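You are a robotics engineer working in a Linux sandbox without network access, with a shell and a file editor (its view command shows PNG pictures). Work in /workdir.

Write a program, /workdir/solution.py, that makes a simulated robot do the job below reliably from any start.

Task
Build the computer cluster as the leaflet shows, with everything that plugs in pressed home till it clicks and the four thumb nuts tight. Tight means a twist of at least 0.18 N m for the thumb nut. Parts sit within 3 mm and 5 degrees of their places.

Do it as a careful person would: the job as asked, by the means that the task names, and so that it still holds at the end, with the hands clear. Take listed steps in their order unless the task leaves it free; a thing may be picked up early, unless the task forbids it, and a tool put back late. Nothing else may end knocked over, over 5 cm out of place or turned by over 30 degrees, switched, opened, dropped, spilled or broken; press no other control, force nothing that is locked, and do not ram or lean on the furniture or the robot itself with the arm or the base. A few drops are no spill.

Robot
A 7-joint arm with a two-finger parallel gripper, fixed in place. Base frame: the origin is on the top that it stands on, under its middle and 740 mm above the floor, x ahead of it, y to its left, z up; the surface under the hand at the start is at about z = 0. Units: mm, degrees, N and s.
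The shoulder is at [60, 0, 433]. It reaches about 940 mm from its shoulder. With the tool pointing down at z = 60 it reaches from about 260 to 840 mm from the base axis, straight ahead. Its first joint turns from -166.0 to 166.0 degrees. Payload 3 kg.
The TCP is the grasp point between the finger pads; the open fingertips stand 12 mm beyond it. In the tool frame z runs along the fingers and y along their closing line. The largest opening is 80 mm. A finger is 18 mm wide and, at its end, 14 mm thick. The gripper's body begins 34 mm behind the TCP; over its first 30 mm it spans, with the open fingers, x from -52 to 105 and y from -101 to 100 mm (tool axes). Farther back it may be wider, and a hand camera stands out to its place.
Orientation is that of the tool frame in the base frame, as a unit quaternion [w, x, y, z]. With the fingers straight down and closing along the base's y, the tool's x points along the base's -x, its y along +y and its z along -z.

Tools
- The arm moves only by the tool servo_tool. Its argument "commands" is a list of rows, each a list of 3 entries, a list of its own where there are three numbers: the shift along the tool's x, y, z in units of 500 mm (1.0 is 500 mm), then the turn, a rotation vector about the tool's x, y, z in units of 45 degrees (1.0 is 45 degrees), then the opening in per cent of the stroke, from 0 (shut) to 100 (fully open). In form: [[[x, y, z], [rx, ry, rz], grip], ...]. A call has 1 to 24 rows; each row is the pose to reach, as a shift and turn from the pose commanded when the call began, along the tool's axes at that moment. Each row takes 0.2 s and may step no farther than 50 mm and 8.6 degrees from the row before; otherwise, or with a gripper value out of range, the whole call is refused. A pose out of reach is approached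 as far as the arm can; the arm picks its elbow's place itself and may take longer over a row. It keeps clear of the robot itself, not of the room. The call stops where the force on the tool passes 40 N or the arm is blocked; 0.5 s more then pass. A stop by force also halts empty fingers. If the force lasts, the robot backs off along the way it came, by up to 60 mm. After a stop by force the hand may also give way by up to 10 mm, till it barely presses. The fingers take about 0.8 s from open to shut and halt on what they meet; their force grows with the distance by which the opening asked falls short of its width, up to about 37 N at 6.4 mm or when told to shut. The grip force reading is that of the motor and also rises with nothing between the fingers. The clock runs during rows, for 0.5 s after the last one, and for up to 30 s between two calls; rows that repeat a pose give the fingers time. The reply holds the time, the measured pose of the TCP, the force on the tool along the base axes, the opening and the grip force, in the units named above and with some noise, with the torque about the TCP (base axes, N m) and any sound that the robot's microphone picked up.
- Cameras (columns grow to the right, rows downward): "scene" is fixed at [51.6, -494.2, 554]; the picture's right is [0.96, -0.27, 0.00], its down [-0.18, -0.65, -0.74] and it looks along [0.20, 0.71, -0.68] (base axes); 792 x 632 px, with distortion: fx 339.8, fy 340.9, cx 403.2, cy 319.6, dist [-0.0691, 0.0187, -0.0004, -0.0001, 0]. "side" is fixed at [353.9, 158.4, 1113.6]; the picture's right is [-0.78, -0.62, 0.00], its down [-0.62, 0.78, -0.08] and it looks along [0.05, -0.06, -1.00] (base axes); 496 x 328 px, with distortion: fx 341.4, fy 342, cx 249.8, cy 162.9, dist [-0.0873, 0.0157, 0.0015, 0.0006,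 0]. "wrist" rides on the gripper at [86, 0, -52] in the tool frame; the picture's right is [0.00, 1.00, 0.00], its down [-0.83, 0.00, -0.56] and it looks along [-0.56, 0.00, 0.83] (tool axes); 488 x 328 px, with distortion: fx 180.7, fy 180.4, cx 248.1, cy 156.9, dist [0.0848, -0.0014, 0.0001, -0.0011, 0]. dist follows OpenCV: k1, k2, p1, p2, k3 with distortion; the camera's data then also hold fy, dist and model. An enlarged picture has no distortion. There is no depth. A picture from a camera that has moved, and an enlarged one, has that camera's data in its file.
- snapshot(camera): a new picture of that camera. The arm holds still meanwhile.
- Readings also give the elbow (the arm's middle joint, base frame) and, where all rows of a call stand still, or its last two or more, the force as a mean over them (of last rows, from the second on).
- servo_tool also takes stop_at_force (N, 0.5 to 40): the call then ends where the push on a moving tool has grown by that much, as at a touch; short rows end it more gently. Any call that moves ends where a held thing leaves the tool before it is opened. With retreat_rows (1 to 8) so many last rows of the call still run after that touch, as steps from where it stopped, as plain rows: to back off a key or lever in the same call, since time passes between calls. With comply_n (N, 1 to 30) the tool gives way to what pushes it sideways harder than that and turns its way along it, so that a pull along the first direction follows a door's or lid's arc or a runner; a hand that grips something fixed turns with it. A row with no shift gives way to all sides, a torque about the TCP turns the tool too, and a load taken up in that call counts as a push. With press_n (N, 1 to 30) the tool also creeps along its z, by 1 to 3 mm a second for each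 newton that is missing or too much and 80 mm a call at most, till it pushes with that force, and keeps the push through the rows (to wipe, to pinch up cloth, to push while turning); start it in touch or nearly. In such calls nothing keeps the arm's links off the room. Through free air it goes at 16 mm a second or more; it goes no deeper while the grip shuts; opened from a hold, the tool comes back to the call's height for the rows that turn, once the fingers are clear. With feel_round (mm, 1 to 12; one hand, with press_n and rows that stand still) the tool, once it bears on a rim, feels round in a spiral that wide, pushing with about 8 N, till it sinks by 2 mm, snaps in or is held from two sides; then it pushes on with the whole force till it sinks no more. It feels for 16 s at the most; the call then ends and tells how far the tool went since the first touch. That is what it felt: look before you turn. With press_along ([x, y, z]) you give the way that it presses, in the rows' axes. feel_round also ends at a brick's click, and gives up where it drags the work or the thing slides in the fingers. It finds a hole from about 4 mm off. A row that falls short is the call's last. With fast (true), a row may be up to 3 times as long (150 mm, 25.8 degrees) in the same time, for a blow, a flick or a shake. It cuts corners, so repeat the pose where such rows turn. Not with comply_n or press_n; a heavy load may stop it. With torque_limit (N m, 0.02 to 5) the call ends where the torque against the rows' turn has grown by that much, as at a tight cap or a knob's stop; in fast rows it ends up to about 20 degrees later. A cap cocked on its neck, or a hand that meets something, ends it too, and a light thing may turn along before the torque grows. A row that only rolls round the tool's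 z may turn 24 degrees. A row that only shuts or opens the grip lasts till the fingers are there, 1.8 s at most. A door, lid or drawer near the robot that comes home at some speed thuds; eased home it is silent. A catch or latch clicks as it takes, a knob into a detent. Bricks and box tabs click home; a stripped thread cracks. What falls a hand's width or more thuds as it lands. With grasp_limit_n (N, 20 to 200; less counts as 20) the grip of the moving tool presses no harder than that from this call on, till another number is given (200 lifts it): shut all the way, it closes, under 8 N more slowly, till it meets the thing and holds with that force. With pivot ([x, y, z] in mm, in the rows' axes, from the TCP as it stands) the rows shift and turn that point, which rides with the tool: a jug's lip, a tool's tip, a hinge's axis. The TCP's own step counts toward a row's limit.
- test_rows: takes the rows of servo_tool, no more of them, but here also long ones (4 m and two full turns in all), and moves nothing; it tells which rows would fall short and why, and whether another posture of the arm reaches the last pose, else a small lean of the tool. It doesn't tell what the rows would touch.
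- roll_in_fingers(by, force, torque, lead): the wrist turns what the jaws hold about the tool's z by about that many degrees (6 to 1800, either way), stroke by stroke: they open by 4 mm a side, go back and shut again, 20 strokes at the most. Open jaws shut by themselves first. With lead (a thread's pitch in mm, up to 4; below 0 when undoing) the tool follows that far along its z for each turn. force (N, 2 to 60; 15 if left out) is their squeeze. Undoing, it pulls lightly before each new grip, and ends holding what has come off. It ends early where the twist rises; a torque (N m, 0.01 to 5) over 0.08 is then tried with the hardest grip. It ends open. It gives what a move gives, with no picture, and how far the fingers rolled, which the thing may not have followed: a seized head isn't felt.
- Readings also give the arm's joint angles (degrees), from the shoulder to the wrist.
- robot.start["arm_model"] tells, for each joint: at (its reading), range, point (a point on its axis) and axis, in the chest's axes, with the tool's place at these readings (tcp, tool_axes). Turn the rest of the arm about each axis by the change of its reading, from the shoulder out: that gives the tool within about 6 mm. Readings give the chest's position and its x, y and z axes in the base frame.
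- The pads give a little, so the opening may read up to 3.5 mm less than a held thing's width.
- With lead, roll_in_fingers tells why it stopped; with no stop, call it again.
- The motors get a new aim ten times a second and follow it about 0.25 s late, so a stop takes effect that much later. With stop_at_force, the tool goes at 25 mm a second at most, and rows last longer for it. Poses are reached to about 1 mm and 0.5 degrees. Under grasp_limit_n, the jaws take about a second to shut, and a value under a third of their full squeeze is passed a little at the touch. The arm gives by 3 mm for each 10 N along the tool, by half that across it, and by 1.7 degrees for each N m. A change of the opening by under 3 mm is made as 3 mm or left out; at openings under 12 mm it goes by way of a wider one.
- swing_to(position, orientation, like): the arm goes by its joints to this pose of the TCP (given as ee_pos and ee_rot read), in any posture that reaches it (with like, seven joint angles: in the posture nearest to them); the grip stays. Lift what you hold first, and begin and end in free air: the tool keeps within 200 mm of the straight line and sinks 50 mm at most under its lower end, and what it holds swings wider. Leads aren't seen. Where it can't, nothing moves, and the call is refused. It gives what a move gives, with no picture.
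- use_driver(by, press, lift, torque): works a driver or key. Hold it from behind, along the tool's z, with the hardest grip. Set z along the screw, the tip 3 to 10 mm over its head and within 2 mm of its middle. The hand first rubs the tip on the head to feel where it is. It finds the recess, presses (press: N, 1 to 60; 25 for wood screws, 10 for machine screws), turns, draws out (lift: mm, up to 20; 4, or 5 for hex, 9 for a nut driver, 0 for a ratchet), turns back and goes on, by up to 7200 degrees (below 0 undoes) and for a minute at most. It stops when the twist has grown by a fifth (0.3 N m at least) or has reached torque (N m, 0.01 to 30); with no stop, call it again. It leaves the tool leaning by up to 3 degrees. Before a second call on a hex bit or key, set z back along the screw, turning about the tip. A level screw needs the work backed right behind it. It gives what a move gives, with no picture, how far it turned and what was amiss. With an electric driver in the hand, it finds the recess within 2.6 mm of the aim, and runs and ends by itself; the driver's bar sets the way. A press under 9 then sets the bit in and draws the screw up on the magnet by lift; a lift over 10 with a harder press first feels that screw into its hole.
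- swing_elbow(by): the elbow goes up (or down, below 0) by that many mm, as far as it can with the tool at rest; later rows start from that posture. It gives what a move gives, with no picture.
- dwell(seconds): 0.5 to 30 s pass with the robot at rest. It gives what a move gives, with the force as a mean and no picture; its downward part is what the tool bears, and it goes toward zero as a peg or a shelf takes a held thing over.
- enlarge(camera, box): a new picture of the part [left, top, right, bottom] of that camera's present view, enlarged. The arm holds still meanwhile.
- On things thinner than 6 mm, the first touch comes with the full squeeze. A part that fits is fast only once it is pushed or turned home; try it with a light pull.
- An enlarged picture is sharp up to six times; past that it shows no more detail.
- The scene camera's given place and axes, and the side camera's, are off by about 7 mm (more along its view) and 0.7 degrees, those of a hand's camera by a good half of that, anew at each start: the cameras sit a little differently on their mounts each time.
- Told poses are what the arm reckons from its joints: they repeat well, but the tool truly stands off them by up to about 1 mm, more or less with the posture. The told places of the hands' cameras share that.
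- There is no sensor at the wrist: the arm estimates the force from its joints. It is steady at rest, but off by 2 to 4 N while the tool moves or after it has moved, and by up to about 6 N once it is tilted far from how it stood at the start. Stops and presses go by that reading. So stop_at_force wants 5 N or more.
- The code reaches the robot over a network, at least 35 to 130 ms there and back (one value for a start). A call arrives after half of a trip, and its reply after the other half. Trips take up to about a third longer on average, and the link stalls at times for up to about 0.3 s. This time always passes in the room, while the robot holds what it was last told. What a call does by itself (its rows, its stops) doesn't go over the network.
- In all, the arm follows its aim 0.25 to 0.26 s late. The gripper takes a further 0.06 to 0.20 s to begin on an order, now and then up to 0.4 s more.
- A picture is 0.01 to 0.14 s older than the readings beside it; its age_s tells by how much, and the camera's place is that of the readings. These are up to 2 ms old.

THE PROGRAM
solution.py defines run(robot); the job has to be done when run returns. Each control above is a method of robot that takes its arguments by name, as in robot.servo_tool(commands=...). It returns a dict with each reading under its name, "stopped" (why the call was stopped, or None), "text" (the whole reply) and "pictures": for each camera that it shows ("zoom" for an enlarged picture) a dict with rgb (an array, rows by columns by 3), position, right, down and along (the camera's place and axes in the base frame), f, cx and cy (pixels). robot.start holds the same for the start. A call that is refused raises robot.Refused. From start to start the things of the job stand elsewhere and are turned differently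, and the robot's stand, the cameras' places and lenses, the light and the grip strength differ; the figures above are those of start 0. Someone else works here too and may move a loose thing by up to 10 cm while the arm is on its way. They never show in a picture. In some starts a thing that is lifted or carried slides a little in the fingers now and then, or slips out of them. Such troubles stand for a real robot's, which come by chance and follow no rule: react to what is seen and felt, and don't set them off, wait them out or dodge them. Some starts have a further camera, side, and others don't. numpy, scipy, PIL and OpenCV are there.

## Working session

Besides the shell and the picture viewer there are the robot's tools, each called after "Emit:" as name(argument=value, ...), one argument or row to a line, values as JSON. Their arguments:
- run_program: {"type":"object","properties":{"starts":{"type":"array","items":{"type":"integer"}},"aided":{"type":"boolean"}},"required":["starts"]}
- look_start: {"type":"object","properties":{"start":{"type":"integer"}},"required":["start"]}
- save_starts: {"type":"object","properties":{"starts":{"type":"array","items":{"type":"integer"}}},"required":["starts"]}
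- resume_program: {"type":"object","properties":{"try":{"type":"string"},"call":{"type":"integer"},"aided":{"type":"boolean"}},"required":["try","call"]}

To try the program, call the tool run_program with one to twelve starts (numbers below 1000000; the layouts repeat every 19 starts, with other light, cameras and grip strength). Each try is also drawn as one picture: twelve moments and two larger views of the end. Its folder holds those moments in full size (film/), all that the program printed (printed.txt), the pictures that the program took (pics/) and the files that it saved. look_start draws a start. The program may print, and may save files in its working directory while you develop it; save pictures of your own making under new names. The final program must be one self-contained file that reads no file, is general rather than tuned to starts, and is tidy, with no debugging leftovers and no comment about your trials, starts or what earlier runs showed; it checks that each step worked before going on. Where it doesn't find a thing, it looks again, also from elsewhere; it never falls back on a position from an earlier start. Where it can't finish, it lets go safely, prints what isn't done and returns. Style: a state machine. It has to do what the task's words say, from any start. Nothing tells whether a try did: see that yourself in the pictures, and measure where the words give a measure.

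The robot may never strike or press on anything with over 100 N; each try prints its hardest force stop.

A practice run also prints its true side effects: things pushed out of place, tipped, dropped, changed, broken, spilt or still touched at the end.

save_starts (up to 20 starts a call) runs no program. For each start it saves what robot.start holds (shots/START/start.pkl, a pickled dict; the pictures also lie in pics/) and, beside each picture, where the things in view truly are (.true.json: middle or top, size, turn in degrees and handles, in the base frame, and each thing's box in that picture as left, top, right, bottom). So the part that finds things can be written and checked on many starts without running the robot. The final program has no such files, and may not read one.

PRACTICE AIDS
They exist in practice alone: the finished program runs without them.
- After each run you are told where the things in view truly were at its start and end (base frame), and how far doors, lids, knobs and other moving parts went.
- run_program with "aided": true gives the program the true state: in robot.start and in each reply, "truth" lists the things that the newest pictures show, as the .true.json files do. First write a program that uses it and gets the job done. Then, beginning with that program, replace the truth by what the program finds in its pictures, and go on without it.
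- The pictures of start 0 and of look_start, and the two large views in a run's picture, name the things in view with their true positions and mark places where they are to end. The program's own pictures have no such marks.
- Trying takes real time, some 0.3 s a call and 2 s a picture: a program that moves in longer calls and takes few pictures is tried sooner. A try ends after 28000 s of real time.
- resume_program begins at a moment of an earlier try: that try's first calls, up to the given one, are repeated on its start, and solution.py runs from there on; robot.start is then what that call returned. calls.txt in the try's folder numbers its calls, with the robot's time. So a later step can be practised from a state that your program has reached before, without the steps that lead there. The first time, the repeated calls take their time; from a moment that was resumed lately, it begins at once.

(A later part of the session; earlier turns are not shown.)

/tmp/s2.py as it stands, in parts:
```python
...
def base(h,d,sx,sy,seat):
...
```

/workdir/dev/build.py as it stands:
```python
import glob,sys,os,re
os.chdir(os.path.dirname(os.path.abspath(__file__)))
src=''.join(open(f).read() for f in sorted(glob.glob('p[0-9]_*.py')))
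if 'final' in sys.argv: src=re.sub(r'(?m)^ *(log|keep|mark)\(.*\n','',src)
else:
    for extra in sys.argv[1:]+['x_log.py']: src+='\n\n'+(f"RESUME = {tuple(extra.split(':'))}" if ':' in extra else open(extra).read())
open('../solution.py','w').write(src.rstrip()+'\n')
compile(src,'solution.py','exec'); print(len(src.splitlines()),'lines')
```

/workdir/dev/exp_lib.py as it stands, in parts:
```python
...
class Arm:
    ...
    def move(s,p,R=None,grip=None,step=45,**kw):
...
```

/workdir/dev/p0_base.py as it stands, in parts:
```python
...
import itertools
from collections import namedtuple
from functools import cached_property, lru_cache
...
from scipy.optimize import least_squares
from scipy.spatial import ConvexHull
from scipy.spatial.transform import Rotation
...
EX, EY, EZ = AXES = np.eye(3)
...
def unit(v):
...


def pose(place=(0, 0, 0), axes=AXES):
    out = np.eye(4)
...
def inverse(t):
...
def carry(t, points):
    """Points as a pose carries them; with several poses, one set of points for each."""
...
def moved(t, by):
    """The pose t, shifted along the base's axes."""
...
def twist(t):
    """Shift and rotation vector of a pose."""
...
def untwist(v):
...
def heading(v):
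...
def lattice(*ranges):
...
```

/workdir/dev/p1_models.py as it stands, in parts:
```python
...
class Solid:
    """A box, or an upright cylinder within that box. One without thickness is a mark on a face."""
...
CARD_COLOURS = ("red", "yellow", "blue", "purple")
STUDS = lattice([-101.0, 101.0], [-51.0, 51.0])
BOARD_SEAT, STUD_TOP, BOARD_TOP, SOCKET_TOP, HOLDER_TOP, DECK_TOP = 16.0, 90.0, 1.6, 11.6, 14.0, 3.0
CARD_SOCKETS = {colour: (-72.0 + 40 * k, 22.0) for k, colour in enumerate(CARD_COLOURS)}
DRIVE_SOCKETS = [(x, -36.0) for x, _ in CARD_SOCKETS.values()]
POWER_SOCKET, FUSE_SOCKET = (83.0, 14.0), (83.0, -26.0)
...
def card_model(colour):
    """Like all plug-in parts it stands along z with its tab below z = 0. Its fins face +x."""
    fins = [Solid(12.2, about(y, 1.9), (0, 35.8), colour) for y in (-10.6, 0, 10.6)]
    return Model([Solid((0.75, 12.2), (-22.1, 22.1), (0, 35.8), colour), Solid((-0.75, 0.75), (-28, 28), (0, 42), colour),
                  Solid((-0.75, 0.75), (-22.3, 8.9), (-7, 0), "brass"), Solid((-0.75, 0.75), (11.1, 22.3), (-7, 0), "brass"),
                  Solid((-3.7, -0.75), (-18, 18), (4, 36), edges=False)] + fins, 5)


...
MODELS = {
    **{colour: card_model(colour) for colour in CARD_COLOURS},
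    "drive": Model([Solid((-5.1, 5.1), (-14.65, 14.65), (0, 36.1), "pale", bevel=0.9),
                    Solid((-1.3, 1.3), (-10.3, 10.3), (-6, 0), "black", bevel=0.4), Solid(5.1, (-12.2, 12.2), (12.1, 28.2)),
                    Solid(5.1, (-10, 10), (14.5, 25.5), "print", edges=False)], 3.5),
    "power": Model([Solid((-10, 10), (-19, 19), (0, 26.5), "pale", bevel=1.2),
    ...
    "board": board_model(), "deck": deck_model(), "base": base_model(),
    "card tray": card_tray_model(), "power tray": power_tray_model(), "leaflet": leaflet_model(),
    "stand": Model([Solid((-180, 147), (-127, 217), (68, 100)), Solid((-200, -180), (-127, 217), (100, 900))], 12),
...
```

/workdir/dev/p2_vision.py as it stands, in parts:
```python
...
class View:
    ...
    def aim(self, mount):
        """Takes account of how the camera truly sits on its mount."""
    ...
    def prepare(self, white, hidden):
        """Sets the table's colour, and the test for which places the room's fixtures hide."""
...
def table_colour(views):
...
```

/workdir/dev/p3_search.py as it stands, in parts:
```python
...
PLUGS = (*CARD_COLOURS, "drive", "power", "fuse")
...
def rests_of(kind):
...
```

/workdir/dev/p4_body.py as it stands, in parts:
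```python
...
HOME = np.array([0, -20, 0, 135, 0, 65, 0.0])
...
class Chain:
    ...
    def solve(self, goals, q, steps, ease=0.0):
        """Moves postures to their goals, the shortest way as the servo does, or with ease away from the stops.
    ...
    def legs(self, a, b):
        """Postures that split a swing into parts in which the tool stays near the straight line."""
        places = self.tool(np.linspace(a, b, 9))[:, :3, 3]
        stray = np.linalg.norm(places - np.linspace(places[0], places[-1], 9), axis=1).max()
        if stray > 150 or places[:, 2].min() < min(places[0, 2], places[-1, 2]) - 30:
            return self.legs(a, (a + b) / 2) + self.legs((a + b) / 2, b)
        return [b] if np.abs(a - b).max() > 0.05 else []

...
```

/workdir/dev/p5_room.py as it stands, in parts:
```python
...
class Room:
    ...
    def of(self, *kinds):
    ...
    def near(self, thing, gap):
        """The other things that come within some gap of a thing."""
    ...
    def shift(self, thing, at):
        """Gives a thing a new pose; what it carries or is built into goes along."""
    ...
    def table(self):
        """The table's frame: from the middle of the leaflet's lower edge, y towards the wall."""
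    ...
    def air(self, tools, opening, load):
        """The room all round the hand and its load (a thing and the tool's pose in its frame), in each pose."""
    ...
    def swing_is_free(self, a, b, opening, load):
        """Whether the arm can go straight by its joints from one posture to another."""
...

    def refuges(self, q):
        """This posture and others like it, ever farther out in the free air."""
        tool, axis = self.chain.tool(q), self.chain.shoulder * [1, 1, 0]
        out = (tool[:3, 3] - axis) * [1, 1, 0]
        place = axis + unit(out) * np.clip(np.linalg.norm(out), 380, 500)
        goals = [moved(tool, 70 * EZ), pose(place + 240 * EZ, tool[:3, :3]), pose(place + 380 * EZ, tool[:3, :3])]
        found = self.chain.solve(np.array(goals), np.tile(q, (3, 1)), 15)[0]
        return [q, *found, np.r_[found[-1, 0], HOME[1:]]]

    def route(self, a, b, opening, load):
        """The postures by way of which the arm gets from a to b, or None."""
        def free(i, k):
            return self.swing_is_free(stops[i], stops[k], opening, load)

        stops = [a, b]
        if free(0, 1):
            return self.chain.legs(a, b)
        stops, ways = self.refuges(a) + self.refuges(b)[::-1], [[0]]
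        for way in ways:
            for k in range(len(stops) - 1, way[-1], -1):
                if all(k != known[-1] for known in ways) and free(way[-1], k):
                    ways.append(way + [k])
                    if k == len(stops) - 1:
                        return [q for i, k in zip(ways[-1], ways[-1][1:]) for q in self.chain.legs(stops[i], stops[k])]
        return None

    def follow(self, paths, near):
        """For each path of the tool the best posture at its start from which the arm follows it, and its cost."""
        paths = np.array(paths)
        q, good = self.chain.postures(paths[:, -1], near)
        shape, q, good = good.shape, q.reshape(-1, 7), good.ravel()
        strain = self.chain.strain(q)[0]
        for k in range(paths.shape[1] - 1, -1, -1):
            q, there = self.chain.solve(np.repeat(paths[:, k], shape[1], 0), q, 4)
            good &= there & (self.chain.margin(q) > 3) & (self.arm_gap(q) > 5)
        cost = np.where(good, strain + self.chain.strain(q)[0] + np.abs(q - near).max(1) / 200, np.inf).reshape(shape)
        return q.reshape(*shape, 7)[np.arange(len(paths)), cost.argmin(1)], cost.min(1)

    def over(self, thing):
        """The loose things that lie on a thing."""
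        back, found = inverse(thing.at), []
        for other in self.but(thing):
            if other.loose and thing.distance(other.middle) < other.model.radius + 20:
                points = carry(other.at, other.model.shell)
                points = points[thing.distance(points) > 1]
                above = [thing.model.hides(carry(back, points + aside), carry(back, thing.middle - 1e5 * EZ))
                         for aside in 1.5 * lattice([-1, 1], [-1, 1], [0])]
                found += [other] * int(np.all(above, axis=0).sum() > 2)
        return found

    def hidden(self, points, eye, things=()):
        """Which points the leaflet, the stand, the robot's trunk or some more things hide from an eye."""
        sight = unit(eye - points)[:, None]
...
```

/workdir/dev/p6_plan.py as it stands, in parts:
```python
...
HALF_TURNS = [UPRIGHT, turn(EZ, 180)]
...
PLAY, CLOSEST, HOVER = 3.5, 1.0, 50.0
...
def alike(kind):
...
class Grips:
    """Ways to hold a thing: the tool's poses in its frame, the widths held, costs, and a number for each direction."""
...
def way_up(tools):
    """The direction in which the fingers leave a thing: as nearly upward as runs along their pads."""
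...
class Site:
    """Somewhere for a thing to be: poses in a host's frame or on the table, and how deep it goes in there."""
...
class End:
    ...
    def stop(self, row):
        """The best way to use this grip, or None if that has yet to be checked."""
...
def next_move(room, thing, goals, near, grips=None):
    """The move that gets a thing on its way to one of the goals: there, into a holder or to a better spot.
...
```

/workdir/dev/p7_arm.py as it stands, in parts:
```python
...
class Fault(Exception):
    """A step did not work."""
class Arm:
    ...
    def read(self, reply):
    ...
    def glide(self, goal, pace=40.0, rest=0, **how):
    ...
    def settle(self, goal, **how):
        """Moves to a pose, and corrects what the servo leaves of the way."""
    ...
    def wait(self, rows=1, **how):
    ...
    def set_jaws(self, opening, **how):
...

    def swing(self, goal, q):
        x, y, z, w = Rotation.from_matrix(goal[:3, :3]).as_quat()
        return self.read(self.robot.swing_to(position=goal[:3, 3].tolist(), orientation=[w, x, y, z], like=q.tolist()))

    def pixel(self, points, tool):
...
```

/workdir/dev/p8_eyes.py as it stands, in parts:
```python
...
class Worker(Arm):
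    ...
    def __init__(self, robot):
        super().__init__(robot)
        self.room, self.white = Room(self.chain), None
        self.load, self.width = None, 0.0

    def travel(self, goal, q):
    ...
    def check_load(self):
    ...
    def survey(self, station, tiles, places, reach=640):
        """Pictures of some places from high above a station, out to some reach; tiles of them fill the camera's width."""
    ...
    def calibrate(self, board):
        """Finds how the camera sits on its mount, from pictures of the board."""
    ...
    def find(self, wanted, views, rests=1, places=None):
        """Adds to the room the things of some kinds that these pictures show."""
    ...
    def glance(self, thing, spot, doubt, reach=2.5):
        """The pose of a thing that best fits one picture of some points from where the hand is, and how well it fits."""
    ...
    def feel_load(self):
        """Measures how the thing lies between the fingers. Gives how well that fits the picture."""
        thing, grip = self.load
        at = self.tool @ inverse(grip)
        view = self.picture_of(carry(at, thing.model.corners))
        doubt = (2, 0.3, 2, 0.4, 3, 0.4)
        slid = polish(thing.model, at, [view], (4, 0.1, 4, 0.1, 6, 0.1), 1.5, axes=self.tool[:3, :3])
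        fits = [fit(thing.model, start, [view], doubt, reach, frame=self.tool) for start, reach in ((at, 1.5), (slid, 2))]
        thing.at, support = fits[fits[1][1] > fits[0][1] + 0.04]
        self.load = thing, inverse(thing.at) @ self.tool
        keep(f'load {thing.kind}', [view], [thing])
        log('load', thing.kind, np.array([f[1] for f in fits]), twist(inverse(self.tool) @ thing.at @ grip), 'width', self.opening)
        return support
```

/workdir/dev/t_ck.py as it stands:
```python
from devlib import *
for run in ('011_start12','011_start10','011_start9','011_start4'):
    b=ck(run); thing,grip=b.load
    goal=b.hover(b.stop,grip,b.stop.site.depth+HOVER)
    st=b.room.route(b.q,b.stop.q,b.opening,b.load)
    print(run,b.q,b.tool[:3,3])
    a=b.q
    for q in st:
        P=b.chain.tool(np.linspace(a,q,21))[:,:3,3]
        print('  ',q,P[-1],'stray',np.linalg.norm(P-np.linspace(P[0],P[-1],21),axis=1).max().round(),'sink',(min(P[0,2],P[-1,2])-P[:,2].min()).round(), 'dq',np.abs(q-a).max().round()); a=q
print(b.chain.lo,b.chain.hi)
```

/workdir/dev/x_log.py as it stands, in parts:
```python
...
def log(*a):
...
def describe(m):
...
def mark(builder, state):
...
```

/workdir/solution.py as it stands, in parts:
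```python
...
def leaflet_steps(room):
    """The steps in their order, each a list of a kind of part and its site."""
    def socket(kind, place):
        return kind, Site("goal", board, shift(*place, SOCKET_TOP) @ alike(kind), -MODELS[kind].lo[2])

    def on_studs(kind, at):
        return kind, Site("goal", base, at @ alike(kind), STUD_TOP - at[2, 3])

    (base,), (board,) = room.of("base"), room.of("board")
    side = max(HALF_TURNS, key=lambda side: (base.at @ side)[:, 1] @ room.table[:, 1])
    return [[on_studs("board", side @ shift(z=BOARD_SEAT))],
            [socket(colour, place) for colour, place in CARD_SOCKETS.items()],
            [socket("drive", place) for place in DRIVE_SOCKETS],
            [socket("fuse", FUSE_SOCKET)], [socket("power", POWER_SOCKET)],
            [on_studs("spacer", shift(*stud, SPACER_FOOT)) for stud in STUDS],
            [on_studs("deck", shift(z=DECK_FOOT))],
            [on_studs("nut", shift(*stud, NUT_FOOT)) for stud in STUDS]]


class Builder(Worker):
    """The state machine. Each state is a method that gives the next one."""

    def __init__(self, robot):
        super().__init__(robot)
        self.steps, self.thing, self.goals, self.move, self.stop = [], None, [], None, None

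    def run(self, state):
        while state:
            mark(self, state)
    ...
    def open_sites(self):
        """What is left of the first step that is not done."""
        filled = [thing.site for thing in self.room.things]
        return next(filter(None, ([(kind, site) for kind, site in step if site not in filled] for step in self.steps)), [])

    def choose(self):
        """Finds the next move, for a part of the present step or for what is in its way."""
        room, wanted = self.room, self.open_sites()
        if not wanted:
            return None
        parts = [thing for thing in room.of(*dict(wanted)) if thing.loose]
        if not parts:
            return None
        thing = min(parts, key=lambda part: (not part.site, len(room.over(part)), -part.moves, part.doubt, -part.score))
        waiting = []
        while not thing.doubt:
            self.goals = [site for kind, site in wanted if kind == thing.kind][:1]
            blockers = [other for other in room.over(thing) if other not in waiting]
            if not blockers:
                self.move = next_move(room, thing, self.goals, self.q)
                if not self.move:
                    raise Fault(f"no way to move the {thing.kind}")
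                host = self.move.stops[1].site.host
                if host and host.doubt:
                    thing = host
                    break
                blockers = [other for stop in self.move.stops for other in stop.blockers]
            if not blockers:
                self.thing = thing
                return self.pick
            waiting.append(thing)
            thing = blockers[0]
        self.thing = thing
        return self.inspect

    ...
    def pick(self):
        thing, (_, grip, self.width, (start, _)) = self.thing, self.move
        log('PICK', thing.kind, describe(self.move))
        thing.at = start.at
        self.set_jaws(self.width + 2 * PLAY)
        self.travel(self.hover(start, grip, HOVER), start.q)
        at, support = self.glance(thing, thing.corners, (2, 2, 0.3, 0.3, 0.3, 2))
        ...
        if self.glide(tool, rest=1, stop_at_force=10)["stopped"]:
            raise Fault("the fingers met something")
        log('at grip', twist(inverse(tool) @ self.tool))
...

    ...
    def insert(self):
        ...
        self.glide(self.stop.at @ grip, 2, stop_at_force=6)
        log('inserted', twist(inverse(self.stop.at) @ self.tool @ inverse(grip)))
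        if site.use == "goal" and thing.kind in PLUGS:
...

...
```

View /workdir/pics/k.png

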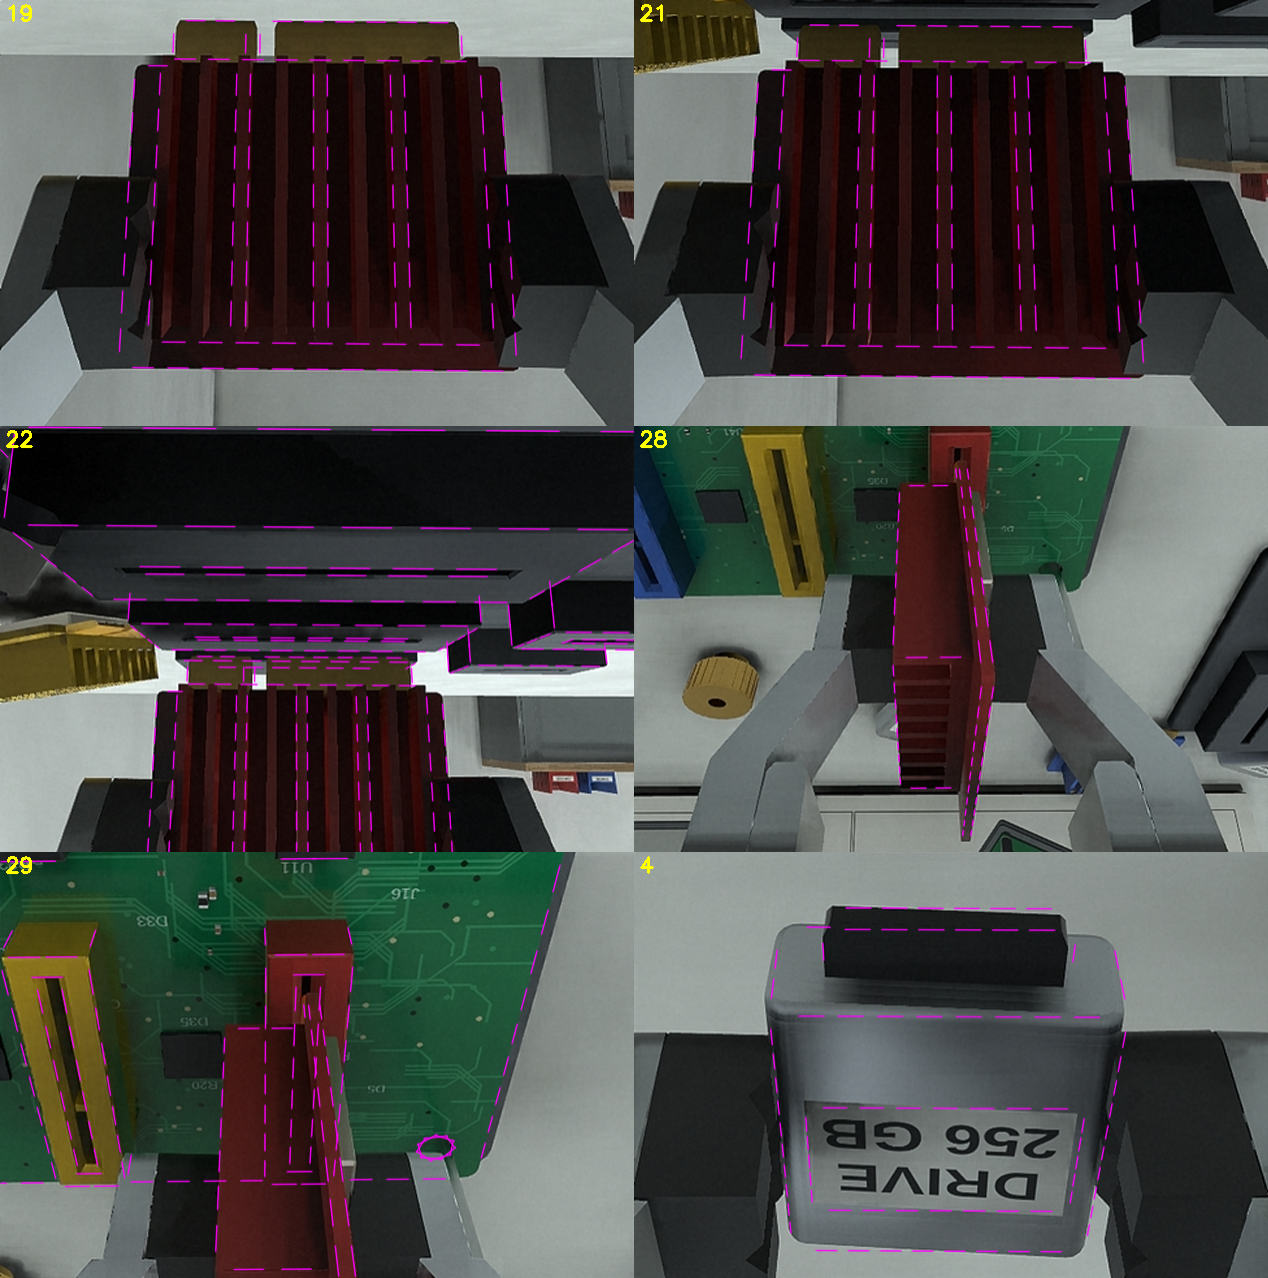

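```bash
cd /workdir/dev; python3 - <<'E'
import re
def sub(f, a, b):
    s=open(f).read(); assert s.count(a)==1, (f, a, s.count(a)); open(f,'w').write(s.replace(a,b))
sub('p1_models.py','''                  Solid((-0.75, 0.75), (-22.3, 8.9), (-7, 0), "brass"), Solid((-0.75, 0.75), (11.1, 22.3), (-7, 0), "brass"),
''','''                  Solid((-0.75, 0.75), (-22.3, 22.3), (-7, 0), "brass"),
''')
sub('p0_base.py','from scipy.spatial import ConvexHull','from scipy.sparse.csgraph import dijkstra\nfrom scipy.spatial import ConvexHull')
sub('p0_base.py','from collections import namedtuple','from collections import Counter, namedtuple')
s=open('p5_room.py').read()
a=s.index('    def refuges'); b=s.index('    def follow')
s=s[:a]+'''    def refuges(self, q):
        """This posture and others like it, ever farther out in the free air."""
        tool, axis = self.chain.tool(q), self.chain.shoulder * [1, 1, 0]
        out = (tool[:3, 3] - axis) * [1, 1, 0]
        place = axis + unit(out) * np.clip(np.linalg.norm(out), 380, 500)
        goals = [moved(tool, 70 * EZ), moved(tool, 70 * unit(out)), *(pose(place + z * EZ, tool[:3, :3]) for z in (200, 340))]
        found = self.chain.solve(np.array(goals), np.tile(q, (len(goals), 1)), 15)[0]
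        found = np.array([*found, q - [0, 22, 0, 0, 0, 0, 0], np.r_[heading(out), HOME[1:6], q[6]]])
        return [q, *np.clip(found, self.chain.lo + 4, self.chain.hi - 4)]

    def route(self, a, b, opening, load):
        """The postures by way of which the arm gets from a to b, or None."""
        @lru_cache(maxsize=None)
        def free(i, k):
            return self.swing_is_free(stops[i], stops[k], opening, load)

        stops = np.array(self.refuges(a) + self.refuges(b)[::-1])
        lengths = 20 + np.linalg.norm((stops[:, None] - stops) * [1, 1, 1, 1, 0.5, 0.5, 0.2], axis=-1)
        while True:
            onward, way = dijkstra(lengths, indices=len(stops) - 1, return_predecessors=True)[1], [0]
            while onward[way[-1]] >= 0:
                way.append(onward[way[-1]])
            edges = list(zip(way, way[1:]))
            blocked = next((edge for edge in edges if not free(*edge)), None)
            if not blocked:
                return [q for i, k in edges for q in self.chain.legs(stops[i], stops[k])] if edges else None
            lengths[blocked] = lengths[blocked[::-1]] = 0

'''+s[b:]
open('p5_room.py','w').write(s)
sub('p4_body.py','''        if stray > 150 or places[:, 2].min() < min(places[0, 2], places[-1, 2]) - 30:''','''        if stray > 100 or places[:, 2].min() < min(places[0, 2], places[-1, 2]) - 30 or np.abs(a - b)[:6].max() > 80:''')
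sub('p7_arm.py','''    def swing(self, goal, q):
        x, y, z, w = Rotation.from_matrix(goal[:3, :3]).as_quat()
        return self.read(self.robot.swing_to(position=goal[:3, 3].tolist(), orientation=[w, x, y, z], like=q.tolist()))
''','''    def swing(self, goal, q, splits=3):
        """Goes by the joints to a pose in a posture; a swing that is refused is tried in halves."""
        x, y, z, w = Rotation.from_matrix(goal[:3, :3]).as_quat()
        try:
            self.read(self.robot.swing_to(position=goal[:3, 3].tolist(), orientation=[w, x, y, z], like=q.tolist()))
        except self.robot.Refused as refusal:
            if not splits:
                raise Fault("the robot found no way to swing") from refusal
            middle = (self.q + q) / 2
            self.swing(self.chain.tool(middle), middle, splits - 1)
            self.swing(goal, q, splits - 1)
''')
sub('p8_eyes.py','''        thing, grip = self.load
        at = self.tool @ inverse(grip)
        view = self.picture_of''','''        thing, grip = self.load
        at = self.tool @ untwist(twist(inverse(grip) @ self.taken) * [1, 0, 1, 0, 1, 0]) @ inverse(self.taken)
        view = self.picture_of''')
sub('p8_eyes.py',"twist(inverse(self.tool) @ thing.at @ grip), 'width'","twist(inverse(self.tool) @ thing.at @ self.taken), 'width'")
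sub('p8_eyes.py',"self.load, self.width = None, 0.0","self.load, self.taken, self.width = None, None, 0.0")
sub('p8_eyes.py','''        return found


    def look_closely''','''        return found

    def look_closely''')
E
cat > p9_job.py <<'E'
# ----------------------------------------------------------------------------- the job

STOCK = [{"deck": 1}, {"base": 1}, {"card tray": 1}, {"power tray": 1}, *({colour: 1} for colour in CARD_COLOURS),
         {"nut": 4}, {"fuse": 1}, {"drive": 4, "power": 1}, {"spacer": 4}]
SPACER_FOOT = BOARD_SEAT + BOARD_TOP
DECK_FOOT = SPACER_FOOT + 60
NUT_FOOT = DECK_FOOT + DECK_TOP
STATIONS = [[(x, -170) for x in (300, 0, -300)], [(x, -330) for x in (-450, -150, 150, 450)], [(x, 0) for x in (480, 280, -280, -480)]]
PATIENCE = 12


def leaflet_steps(room):
    """The steps in their order, each a list of a kind of part and its site."""
    def socket(kind, place):
        return kind, Site("goal", board, shift(*place, SOCKET_TOP) @ alike(kind), -MODELS[kind].lo[2])

    def on_studs(kind, at):
        return kind, Site("goal", base, at @ alike(kind), STUD_TOP - at[2, 3])

    (base,), (board,) = room.of("base"), room.of("board")
    side = max(HALF_TURNS, key=lambda side: (base.at @ side)[:, 1] @ room.table[:, 1])
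    return [[on_studs("board", side @ shift(z=BOARD_SEAT))],
            [socket(colour, place) for colour, place in CARD_SOCKETS.items()],
            [socket("drive", place) for place in DRIVE_SOCKETS],
            [socket("fuse", FUSE_SOCKET)], [socket("power", POWER_SOCKET)],
            [on_studs("spacer", shift(*stud, SPACER_FOOT)) for stud in STUDS],
            [on_studs("deck", shift(z=DECK_FOOT))],
            [on_studs("nut", shift(*stud, NUT_FOOT)) for stud in STUDS]]


class Builder(Worker):
    """The state machine. Each state is a method that gives the next one."""

    def __init__(self, robot):
        super().__init__(robot)
        self.steps, self.thing, self.goals, self.move, self.stop = [], None, [], None, None
        self.lost, self.surveys, self.troubles = [], 0, 0

    def run(self, state):
        while state:
            mark(self, state)
            try:
                state = state()
            except Fault as fault:
                log('FAULT', fault)
                self.troubles += 1
                state = self.recover if self.troubles < PATIENCE else None

    def take_stock(self):
        room = self.room
        self.glide(moved(self.tool, 100 * EZ))
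        views = self.survey(np.array([400, 100, 0]), 2, room.places(25), 2000)
        self.white = table_colour(views)
        for view in views:
            view.prepare(self.white, room.hidden)
        self.find({"leaflet": 1}, views)
        views = self.survey_table()
        self.white = table_colour(views)
        for view in views:
            view.prepare(self.white, room.hidden)
        board, = self.find({"board": 1}, views)
        self.calibrate(board)
        board.doubt = 0.0
        for view in views:
            view.aim(self.mount)
        for wanted in STOCK:
            self.find(wanted, views, 2 if "spacer" in wanted else 1)
        self.steps = leaflet_steps(room)
        return self.choose

    def survey_table(self):
        """Pictures of the whole table, from other stations each time."""
        stations = STATIONS[self.surveys % len(STATIONS)]
        self.surveys += 1
        return [view for station in stations for view in self.survey(carry(self.room.table, [*station, 0]), 5, self.room.places(25))]

    def missing(self):
        """How many things of each kind aren't known."""
        return sum(map(Counter, STOCK), Counter(board=1)) - Counter(thing.kind for thing in self.room.things)

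    def search_table(self):
        views = self.survey_table()
        for kind, count in self.missing().items():
            self.find({kind: count}, views, len(rests_of(kind)))
        return self.choose

    def search_near(self):
        """Looks for a thing round where it was last."""
        kind, way = self.lost.pop()

        def places(step):
            found = self.room.places(step)
            return found[np.linalg.norm(found[:, None, :2] - way[:, :2], axis=-1).min(1) < 150]

        views = [view for station in way[[0, -1]] + [[0, -80, 0], [0, 80, 0]] for view in self.survey(station, 5, places(25))]
        self.find({kind: 1}, views, len(rests_of(kind)), places)
        return self.choose

    def lose(self, thing, last):
        self.room.things.remove(thing)
        self.lost.append((thing.kind, np.linspace(thing.middle, last, 5)))

    def open_sites(self):
        """What is left of the first step that is not done."""
        filled = [thing.site for thing in self.room.things]
        return next(filter(None, ([(kind, site) for kind, site in step if site not in filled] for step in self.steps)), [])

    def choose(self):
        """Finds the next move, for a part of the present step or for what is in its way."""
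        room, wanted = self.room, self.open_sites()
        if not wanted:
            return None
        if self.lost:
            return self.search_near
        self.thing = next((thing for thing in room.things if thing.score < 0.55), None)
        if self.thing:
            return self.inspect
        parts = [thing for thing in room.of(*dict(wanted)) if thing.loose]
        if not parts or self.missing() and self.surveys < 2:
            return self.search_table if self.surveys < 7 else None
        thing = min(parts, key=lambda part: (not part.site, len(room.over(part)), -part.moves, part.doubt, -part.score))
        waiting = []
        while not thing.doubt:
            self.goals = [site for kind, site in wanted if kind == thing.kind][:1]
            blockers = [other for other in room.over(thing) if other not in waiting]
            if not blockers:
                self.move = next_move(room, thing, self.goals, self.q)
                if not self.move:
                    raise Fault(f"no way to move the {thing.kind}")
                host = self.move.stops[1].site.host
                if host and host.doubt:
                    thing = host
                    break
                blockers = [other for stop in self.move.stops for other in stop.blockers]
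            if not blockers:
                self.thing = thing
                return self.pick
            waiting.append(thing)
            thing = blockers[0]
        self.thing = thing
        return self.inspect

    def inspect(self):
        thing = self.thing
        if not self.look_closely(thing):
            if thing.score < 0.55:
                self.room.things.remove(thing)
            else:
                self.lose(thing, thing.middle)
        thing.score = max(thing.score, 0.55)
        return self.choose

    def hover(self, stop, grip, height):
        tool = stop.at @ grip
        return moved(tool, way_up(tool) * height)

    def pick(self):
        thing, (_, grip, self.width, (start, _)) = self.thing, self.move
        log('PICK', thing.kind, describe(self.move))
        thing.at = start.at
        self.set_jaws(self.width + 2 * PLAY)
        self.travel(self.hover(start, grip, HOVER), start.q)
        at, support = self.glance(thing, thing.corners, (2, 2, 0.3, 0.3, 0.3, 2))
        if support < 0.3:
            raise Fault(f"the {thing.kind} is not where it was")
        tool = at @ grip
        self.settle(moved(tool, way_up(tool) * 22), stop_at_force=10)
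        if self.glide(tool, rest=1, stop_at_force=10)["stopped"]:
            raise Fault("the fingers met something")
        log('at grip', twist(inverse(tool) @ self.tool))
        self.set_jaws(0)
        for other in self.room.near(thing, 4):
            other.doubt = 3.0 if other.loose else other.doubt
        thing.at, thing.site = at, None
        self.load, self.taken = (thing, grip), grip
        self.check_load()
        self.glide(moved(self.tool, way_up(tool) * HOVER), 10)
        self.check_load()
        self.feel_load()
        self.stop = self.move.stops[1]
        return self.bring

    def bring(self):
        thing, grip = self.load
        self.travel(self.hover(self.stop, grip, self.stop.site.depth + HOVER), self.stop.q)
        return self.align if self.stop.site.host else self.put_down

    def put_down(self):
        self.feel_load()
        thing, grip = self.load
        self.glide(self.hover(self.stop, grip, 8), 20)
        self.glide(self.hover(self.stop, grip, -0.5), 2, stop_at_force=6)
        thing.moves += 1
        return self.release

    def align(self):
        thing, site = self.load[0], self.stop.site
        local = inverse(site.host.at) @ self.stop.at
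        local = min(site.local, key=lambda other: np.abs(other - local).sum())
        for height in (25, 4):
            self.settle(site.host.at @ local @ shift(z=site.depth + height) @ self.load[1], stop_at_force=10)
            self.check_load()
            self.feel_load()
            span = np.maximum(thing.model.hi - thing.model.middle, 30) + 10
            spot = carry(site.host.at @ local, lattice([-span[0], span[0]], [-span[1], span[1]], [0, site.depth]))
            at, support = self.glance(site.host, spot, (1.5, 1.5, 0.4, 0.1, 0.1, 0.5))
            self.room.shift(site.host, at)
        self.stop = self.stop._replace(at=site.host.at @ local)
        return self.insert

    def standoff(self):
        """How far the load is from its site: shift and turn in the site's frame."""
        return twist(inverse(self.stop.at) @ self.tool @ inverse(self.load[1]))

    def insert(self):
        (thing, grip), site = self.load, self.stop.site
        down = (-self.stop.at[:3, 2] @ self.tool[:3, :3]).tolist()
        self.settle(self.stop.at @ shift(z=site.depth + 2) @ grip)
        log('above', self.standoff())
        self.glide(self.stop.at @ grip, 2, stop_at_force=6)
        log('inserted', self.standoff(), self.reply['force'])
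        plug = site.use == "goal" and thing.kind in PLUGS
        if thing.kind != "nut" and self.standoff()[2] > (site.depth - 1.2 if plug else 1.5):
            self.wait(4, press_n=28 if plug else 10, feel_round=3, press_along=down)
            log('felt', self.standoff(), self.reply['text'][:300])
        if plug and not self.reply.get("heard"):
            self.wait(10, press_n=28, press_along=down)
            log('pressed', self.standoff())
        if self.standoff()[2] > 2.5 and thing.kind != "nut":
            self.feel_load()
            raise Fault("not in")
        thing.site = site
        return self.tighten if thing.kind == "nut" else self.release

    def tighten(self):
        for _ in range(4):
            self.read(self.robot.roll_in_fingers(by=1800, force=15, torque=0.25, lead=1.0))
            log('rolled', self.reply["text"].replace('\n', ' | '), self.standoff())
            if self.reply["stopped"]:
                break
        return self.release

    def release(self):
        thing, grip = self.load
        thing.at, self.load = self.stop.at if thing.site else self.tool @ inverse(grip), None
        self.set_jaws(self.width + 2 * PLAY)
        self.glide(moved(self.tool, way_up(self.tool) * (self.stop.site.depth + HOVER)), 15)
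        at, support = self.glance(thing, thing.corners, (1, 1, 1, 1, 1, 1))
        thing.doubt = 0.0 if thing.site and support > 0.4 or not thing.loose else 3.0
        if thing.kind == "board":
            thing.at = at
        return self.choose

    def recover(self):
        """Backs away; puts down what is still in the hand, and distrusts what was known of the thing in work."""
        if self.tool[2, 3] < 160:
            self.glide(moved(self.tool, way_up(self.tool) * HOVER), 10)
        if self.load and self.opening < self.width - 4:
            self.lose(self.load[0], self.tool[:3, 3])
            self.load = None
        if self.load:
            self.feel_load()
            thing, grip = self.load
            self.move = next_move(self.room, thing, [], self.q, Grips([grip], [self.width], [0.0], [0]))
            if not self.move:
                return None
            self.stop, = self.move.stops
            return self.bring
        if self.thing:
            self.thing.doubt = 3.0
        return self.choose


def run(robot):
    builder = Builder(robot)
    builder.run(builder.take_stock)
E
cat > x_order.py <<'E'
all_steps = leaflet_steps
def leaflet_steps(room):
    steps = all_steps(room); here = os.getcwd(); log('cwd', here)
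    board = room.of('board')[0].middle
    pick = min({'top': (135, 343), 'top2': (249, 664), 'small': (224, 361), 'small2': (161, 365)}.items(), key=lambda kv: np.linalg.norm(board[:2] - kv[1]))[0]
    return [steps[k] for k in ((0, 5, 6, 7) if pick.startswith('top') else (0, 3, 4, 2, 1, 5, 6, 7))]
E
python3 t_ck.py | cut -c1-150; python3 build.py x_order.py
```

```text
011_start12 [  68.9   29.6    0.4  152.3  -34.     3.4 -159.5] [144.2 346.3  67.1]
   [  68.9    7.6    0.4  152.3  -34.     3.4 -159.5] [184.37 449.85 225.74] stray 9.0 sink 0.0 dq 22.0
   [  56.95   14.28  -23.31  153.77  -84.31   -9.01 -102.23] [316.22 288.61 173.21] stray 24.0 sink 0.0 dq 57.0
   [  45.     20.95  -47.02  155.23 -134.63  -21.42  -44.95] [287.92  41.25 156.55] stray 23.0 sink 3.0 dq 57.0
011_start10 [  58.    31.     7.8  149.9  -25.8    4.4 -129.2] [167.7 361.4  66.5]
   [  58.     9.     7.8  149.9  -25.8    4.4 -129.2] [226.23 455.63 229.57] stray 9.0 sink 0.0 dq 22.0
   [ 51.38  14.76 -19.35 152.64 -80.63  -8.29 -86.57] [336.59 288.88 174.02] stray 24.0 sink 0.0 dq 55.0
   [  44.75   20.53  -46.5   155.38 -135.46  -20.97  -43.93] [286.66  41.54 156.7 ] stray 23.0 sink 4.0 dq 55.0
011_start9 [ 47.3  32.1   9.1 149.4 -23.2   0.6 -92.2] [228. 353.  67.]
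   [ 47.3  10.1   9.1 149.4 -23.2   0.6 -92.2] [302.38 434.08 233.86] stray 10.0 sink 0.0 dq 22.0
   [ 45.8   15.2  -18.28 152.3  -79.51 -10.1  -67.57] [358.45 273.24 176.23] stray 20.0 sink 0.0 dq 56.0
   [  44.29   20.29  -45.65  155.19 -135.83  -20.81  -42.93] [287.63  43.47 156.85] stray 18.0 sink 3.0 dq 56.0
011_start4 [111.7  65.7 -35.4  91.3 -58.9  17.4 -53. ] [197.2 698.   71.3]
   [111.7  43.7 -35.4  91.3 -58.9  17.4 -53. ] [163.14 783.28 321.93] stray 13.0 sink 0.0 dq 22.0
   [ 72.37  53.72  -0.42  92.39  -8.1    7.26 -72.21] [285.78 722.69 134.8 ] stray 22.0 sink 0.0 dq 51.0
   [ 33.03  63.73  34.56  93.48  42.71  -2.88 -91.43] [428.19 632.33  91.48] stray 15.0 sink 1.0 dq 51.0
[-164.  -99. -164.    6. -164.  -33. -209.] [164.  99. 164. 174. 164. 179. 119.]
1965 lines
```

Emit:
run_program(
  starts=[4,9,10,12],
)

```text
start 4: the program ran to its end; ended at 1295 s after 654 calls; force stops 0; side effects: cl nut on the floor; picture: runs/014_start4/film.png
truly, at the start (base frame, mm): carrier board middle [249.0, 664.0, 6.0], turned -87.0 degrees; spacer tube middle [481.0, 121.0, 30.0], turned -179.0 degrees; spacer tube middle [492.0, 208.0, 30.0], turned 84.0 degrees; spacer tube middle [292.0, -174.0, 30.0], turned -13.0 degrees; spacer tube middle [415.0, 159.0, 34.0], turned 108.0 degrees; fan deck middle [235.0, 84.0, 12.0], turned -106.0 degrees; red computer card middle [367.0, 765.0, 8.0], turned -159.0 degrees; plug-in drive middle [474.0, 579.0, 11.0], turned -30.0 degrees; yellow computer card middle [489.0, 677.0, 15.0], turned 146.0 degrees; plug-in drive middle [282.0, 606.0, 16.0], turned 93.0 degrees; blue computer card middle [483.0, 507.0, 8.0], turned -5.0 degrees; plug-in drive middle [171.0, 352.0, 5.0], turned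 16.0 degrees; purple computer card middle [531.0, 674.0, 8.0], turned 146.0 degrees; plug-in drive middle [440.0, 416.0, 5.0], turned -30.0 degrees; power module middle [561.0, 66.0, 10.0], turned -2.0 degrees; plug-in fuse middle [350.0, -132.0, 3.0], turned -131.0 degrees
truly, at the end (base frame, mm): carrier board middle [280.0, 353.0, 22.0], turned -90.0 degrees; spacer tube middle [228.0, 253.0, 48.0], turned 49.0 degrees; spacer tube middle [332.0, 454.0, 48.0], turned -156.0 degrees; spacer tube middle [329.0, 252.0, 48.0], turned -174.0 degrees; spacer tube middle [230.0, 455.0, 48.0], turned -175.0 degrees; fan deck middle [280.0, 353.0, 89.0], turned 89.0 degrees; red computer card middle [367.0, 765.0, 8.0], turned -159.0 degrees; plug-in drive middle [474.0, 579.0, 11.0], turned -30.0 degrees; yellow computer card middle [489.0, 677.0, 15.0], turned 146.0 degrees; plug-in drive middle [25.0, 475.0, 5.0], turned -136.0 degrees; blue computer card middle [483.0, 507.0, 8.0], turned -5.0 degrees; plug-in drive middle [171.0, 352.0, 5.0], turned 16.0 degrees; purple computer card middle [531.0, 674.0, 8.0], turned 146.0 degrees; plug-in drive middle [440.0, 416.0, 5.0], turned -30.0 degrees; power module middle [561.0, 66.0, 10.0], turned -2.0 degrees; plug-in fuse middle [350.0, -132.0, 3.0], turned -131.0 degrees

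start 9: the program ran to its end; ended at 574 s after 535 calls; force stops 0; side effects: none; picture: runs/014_start9/film.png
truly, at the start (base frame, mm): carrier board middle [224.0, 361.0, 6.0], turned -100.0 degrees; spacer tube middle [302.0, -303.0, 30.0], turned 158.0 degrees; spacer tube middle [385.0, -160.0, 34.0], turned 104.0 degrees; spacer tube middle [352.0, -434.0, 30.0], turned 179.0 degrees; spacer tube middle [443.0, -233.0, 34.0], turned -34.0 degrees; fan deck middle [169.0, -254.0, 12.0], turned -111.0 degrees; red computer card middle [525.0, 308.0, 8.0], turned 47.0 degrees; plug-in drive middle [152.0, 373.0, 6.0], turned 170.0 degrees; yellow computer card middle [503.0, 457.0, 8.0], turned -160.0 degrees; plug-in drive middle [432.0, 84.0, 5.0], turned 140.0 degrees; blue computer card middle [437.0, 139.0, 8.0], turned -100.0 degrees; plug-in drive middle [286.0, 241.0, 5.0], turned 148.0 degrees; purple computer card middle [412.0, 459.0, 8.0], turned 141.0 degrees; plug-in drive middle [386.0, 198.0, 5.0], turned 10.0 degrees; power module middle [573.0, -308.0, 10.0], turned -26.0 degrees; plug-in fuse middle [291.0, -408.0, 3.0], turned -160.0 degrees
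truly, at the end (base frame, mm): carrier board middle [283.0, 50.0, 22.0], turned -90.0 degrees; spacer tube middle [302.0, -303.0, 30.0], turned 158.0 degrees; spacer tube middle [385.0, -160.0, 34.0], turned 104.0 degrees; spacer tube middle [352.0, -434.0, 30.0], turned 179.0 degrees; spacer tube middle [443.0, -233.0, 34.0], turned -34.0 degrees; fan deck middle [169.0, -254.0, 12.0], turned -111.0 degrees; red computer card middle [525.0, 308.0, 8.0], turned 47.0 degrees; plug-in drive middle [94.0, 427.0, 5.0], turned 106.0 degrees; yellow computer card middle [503.0, 457.0, 8.0], turned -160.0 degrees; plug-in drive middle [432.0, 84.0, 5.0], turned 140.0 degrees; blue computer card middle [437.0, 139.0, 8.0], turned -100.0 degrees; plug-in drive middle [-48.0, 449.0, 5.0], turned 51.0 degrees; purple computer card middle [412.0, 459.0, 8.0], turned 141.0 degrees; plug-in drive middle [386.0, 198.0, 5.0], turned 10.0 degrees; power module middle [573.0, -308.0, 10.0], turned -26.0 degrees; plug-in fuse middle [-25.0, -474.0, 3.0], turned -172.0 degrees

start 10: the program ran to its end; ended at 729 s after 675 calls; force stops 0; side effects: none; picture: runs/014_start10/film.png
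truly, at the start (base frame, mm): carrier board middle [161.0, 365.0, 6.0], turned -50.0 degrees; spacer tube middle [275.0, -323.0, 30.0], turned -113.0 degrees; spacer tube middle [312.0, -128.0, 30.0], turned 94.0 degrees; spacer tube middle [466.0, -430.0, 30.0], turned 50.0 degrees; spacer tube middle [286.0, -261.0, 30.0], turned 138.0 degrees; fan deck middle [134.0, -232.0, 12.0], turned -98.0 degrees; red computer card middle [390.0, 78.0, 8.0], turned -17.0 degrees; plug-in drive middle [299.0, 348.0, 5.0], turned -124.0 degrees; yellow computer card middle [451.0, 198.0, 16.0], turned 91.0 degrees; plug-in drive middle [365.0, 494.0, 5.0], turned -2.0 degrees; blue computer card middle [443.0, 151.0, 8.0], turned 150.0 degrees; plug-in drive middle [619.0, 372.0, 5.0], turned 154.0 degrees; purple computer card middle [460.0, 44.0, 8.0], turned 20.0 degrees; plug-in drive middle [171.0, 261.0, 7.0], turned -153.0 degrees; power module middle [409.0, -44.0, 10.0], turned -39.0 degrees; plug-in fuse middle [284.0, -380.0, 3.0], turned 83.0 degrees
truly, at the end (base frame, mm): carrier board middle [283.0, 50.0, 22.0], turned -90.0 degrees; spacer tube middle [275.0, -323.0, 30.0], turned -113.0 degrees; spacer tube middle [466.0, -430.0, 30.0], turned 50.0 degrees; spacer tube middle [286.0, -261.0, 30.0], turned 138.0 degrees; fan deck middle [134.0, -232.0, 12.0], turned -98.0 degrees; red computer card middle [390.0, 78.0, 8.0], turned -17.0 degrees; plug-in drive middle [299.0, 348.0, 5.0], turned -124.0 degrees; yellow computer card middle [451.0, 198.0, 16.0], turned 91.0 degrees; plug-in drive middle [388.0, 493.0, 5.0], turned -35.0 degrees; blue computer card middle [443.0, 151.0, 8.0], turned 150.0 degrees; plug-in drive middle [619.0, 372.0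, 5.0], turned 154.0 degrees; purple computer card middle [460.0, 44.0, 8.0], turned 20.0 degrees; plug-in drive middle [-50.0, -476.0, 5.0], turned -153.0 degrees; power module middle [409.0, -44.0, 10.0], turned -39.0 degrees; plug-in fuse middle [277.0, -488.0, 3.0], turned -127.0 degrees; thumb nut middle [624.0, -253.0, 8.0], turned 50.0 degrees

start 12: the program ran to its end; ended at 893 s after 684 calls; force stops 4, the hardest at 40 N; side effects: none; picture: runs/014_start12/film.png
truly, at the start (base frame, mm): carrier board middle [135.0, 343.0, 6.0], turned -8.0 degrees; spacer tube middle [355.0, -183.0, 34.0], turned -26.0 degrees; spacer tube middle [399.0, -21.0, 30.0], turned 137.0 degrees; spacer tube middle [434.0, -132.0, 34.0], turned -115.0 degrees; spacer tube middle [347.0, -387.0, 30.0], turned -45.0 degrees; fan deck middle [188.0, -249.0, 12.0], turned -62.0 degrees; red computer card middle [392.0, 125.0, 8.0], turned -43.0 degrees; plug-in drive middle [276.0, 320.0, 5.0], turned -70.0 degrees; yellow computer card middle [316.0, 210.0, 8.0], turned 46.0 degrees; plug-in drive middle [458.0, 244.0, 7.0], turned -77.0 degrees; blue computer card middle [281.0, 414.0, 8.0], turned 174.0 degrees; plug-in drive middle [247.0, 232.0, 5.0], turned -89.0 degrees; purple computer card middle [463.0, 136.0, 8.0], turned 65.0 degrees; plug-in drive middle [452.0, -24.0, 5.0], turned -133.0 degrees; power module middle [539.0, -276.0, 10.0], turned -59.0 degrees; plug-in fuse middle [609.0, -210.0, 3.0], turned -16.0 degrees
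truly, at the end (base frame, mm): carrier board middle [282.0, 52.0, 22.0], turned -90.0 degrees; spacer tube middle [231.0, 152.0, 48.0], turned -41.0 degrees; spacer tube middle [231.0, -49.0, 48.0], turned 52.0 degrees; spacer tube middle [333.0, 152.0, 48.0], turned 13.0 degrees; spacer tube middle [333.0, -49.0, 48.0], turned 7.0 degrees; fan deck middle [282.0, 51.0, 89.0], turned 90.0 degrees; red computer card middle [387.0, 126.0, 8.0], turned -37.0 degrees; plug-in drive middle [276.0, 320.0, 5.0], turned -70.0 degrees; yellow computer card middle [316.0, 210.0, 8.0], turned 46.0 degrees; plug-in drive middle [442.0, 247.0, 8.0], turned -77.0 degrees; blue computer card middle [281.0, 415.0, 8.0], turned 176.0 degrees; plug-in drive middle [247.0, 232.0, 5.0], turned -89.0 degrees; purple computer card middle [415.0, 179.0, 8.0], turned 152.0 degrees; plug-in drive middle [368.0, 40.0, 5.0], turned -60.0 degrees; power module middle [539.0, -276.0, 10.0], turned -59.0 degrees; plug-in fuse middle [462.0, 70.0, 3.0], turned 78.0 degrees
```

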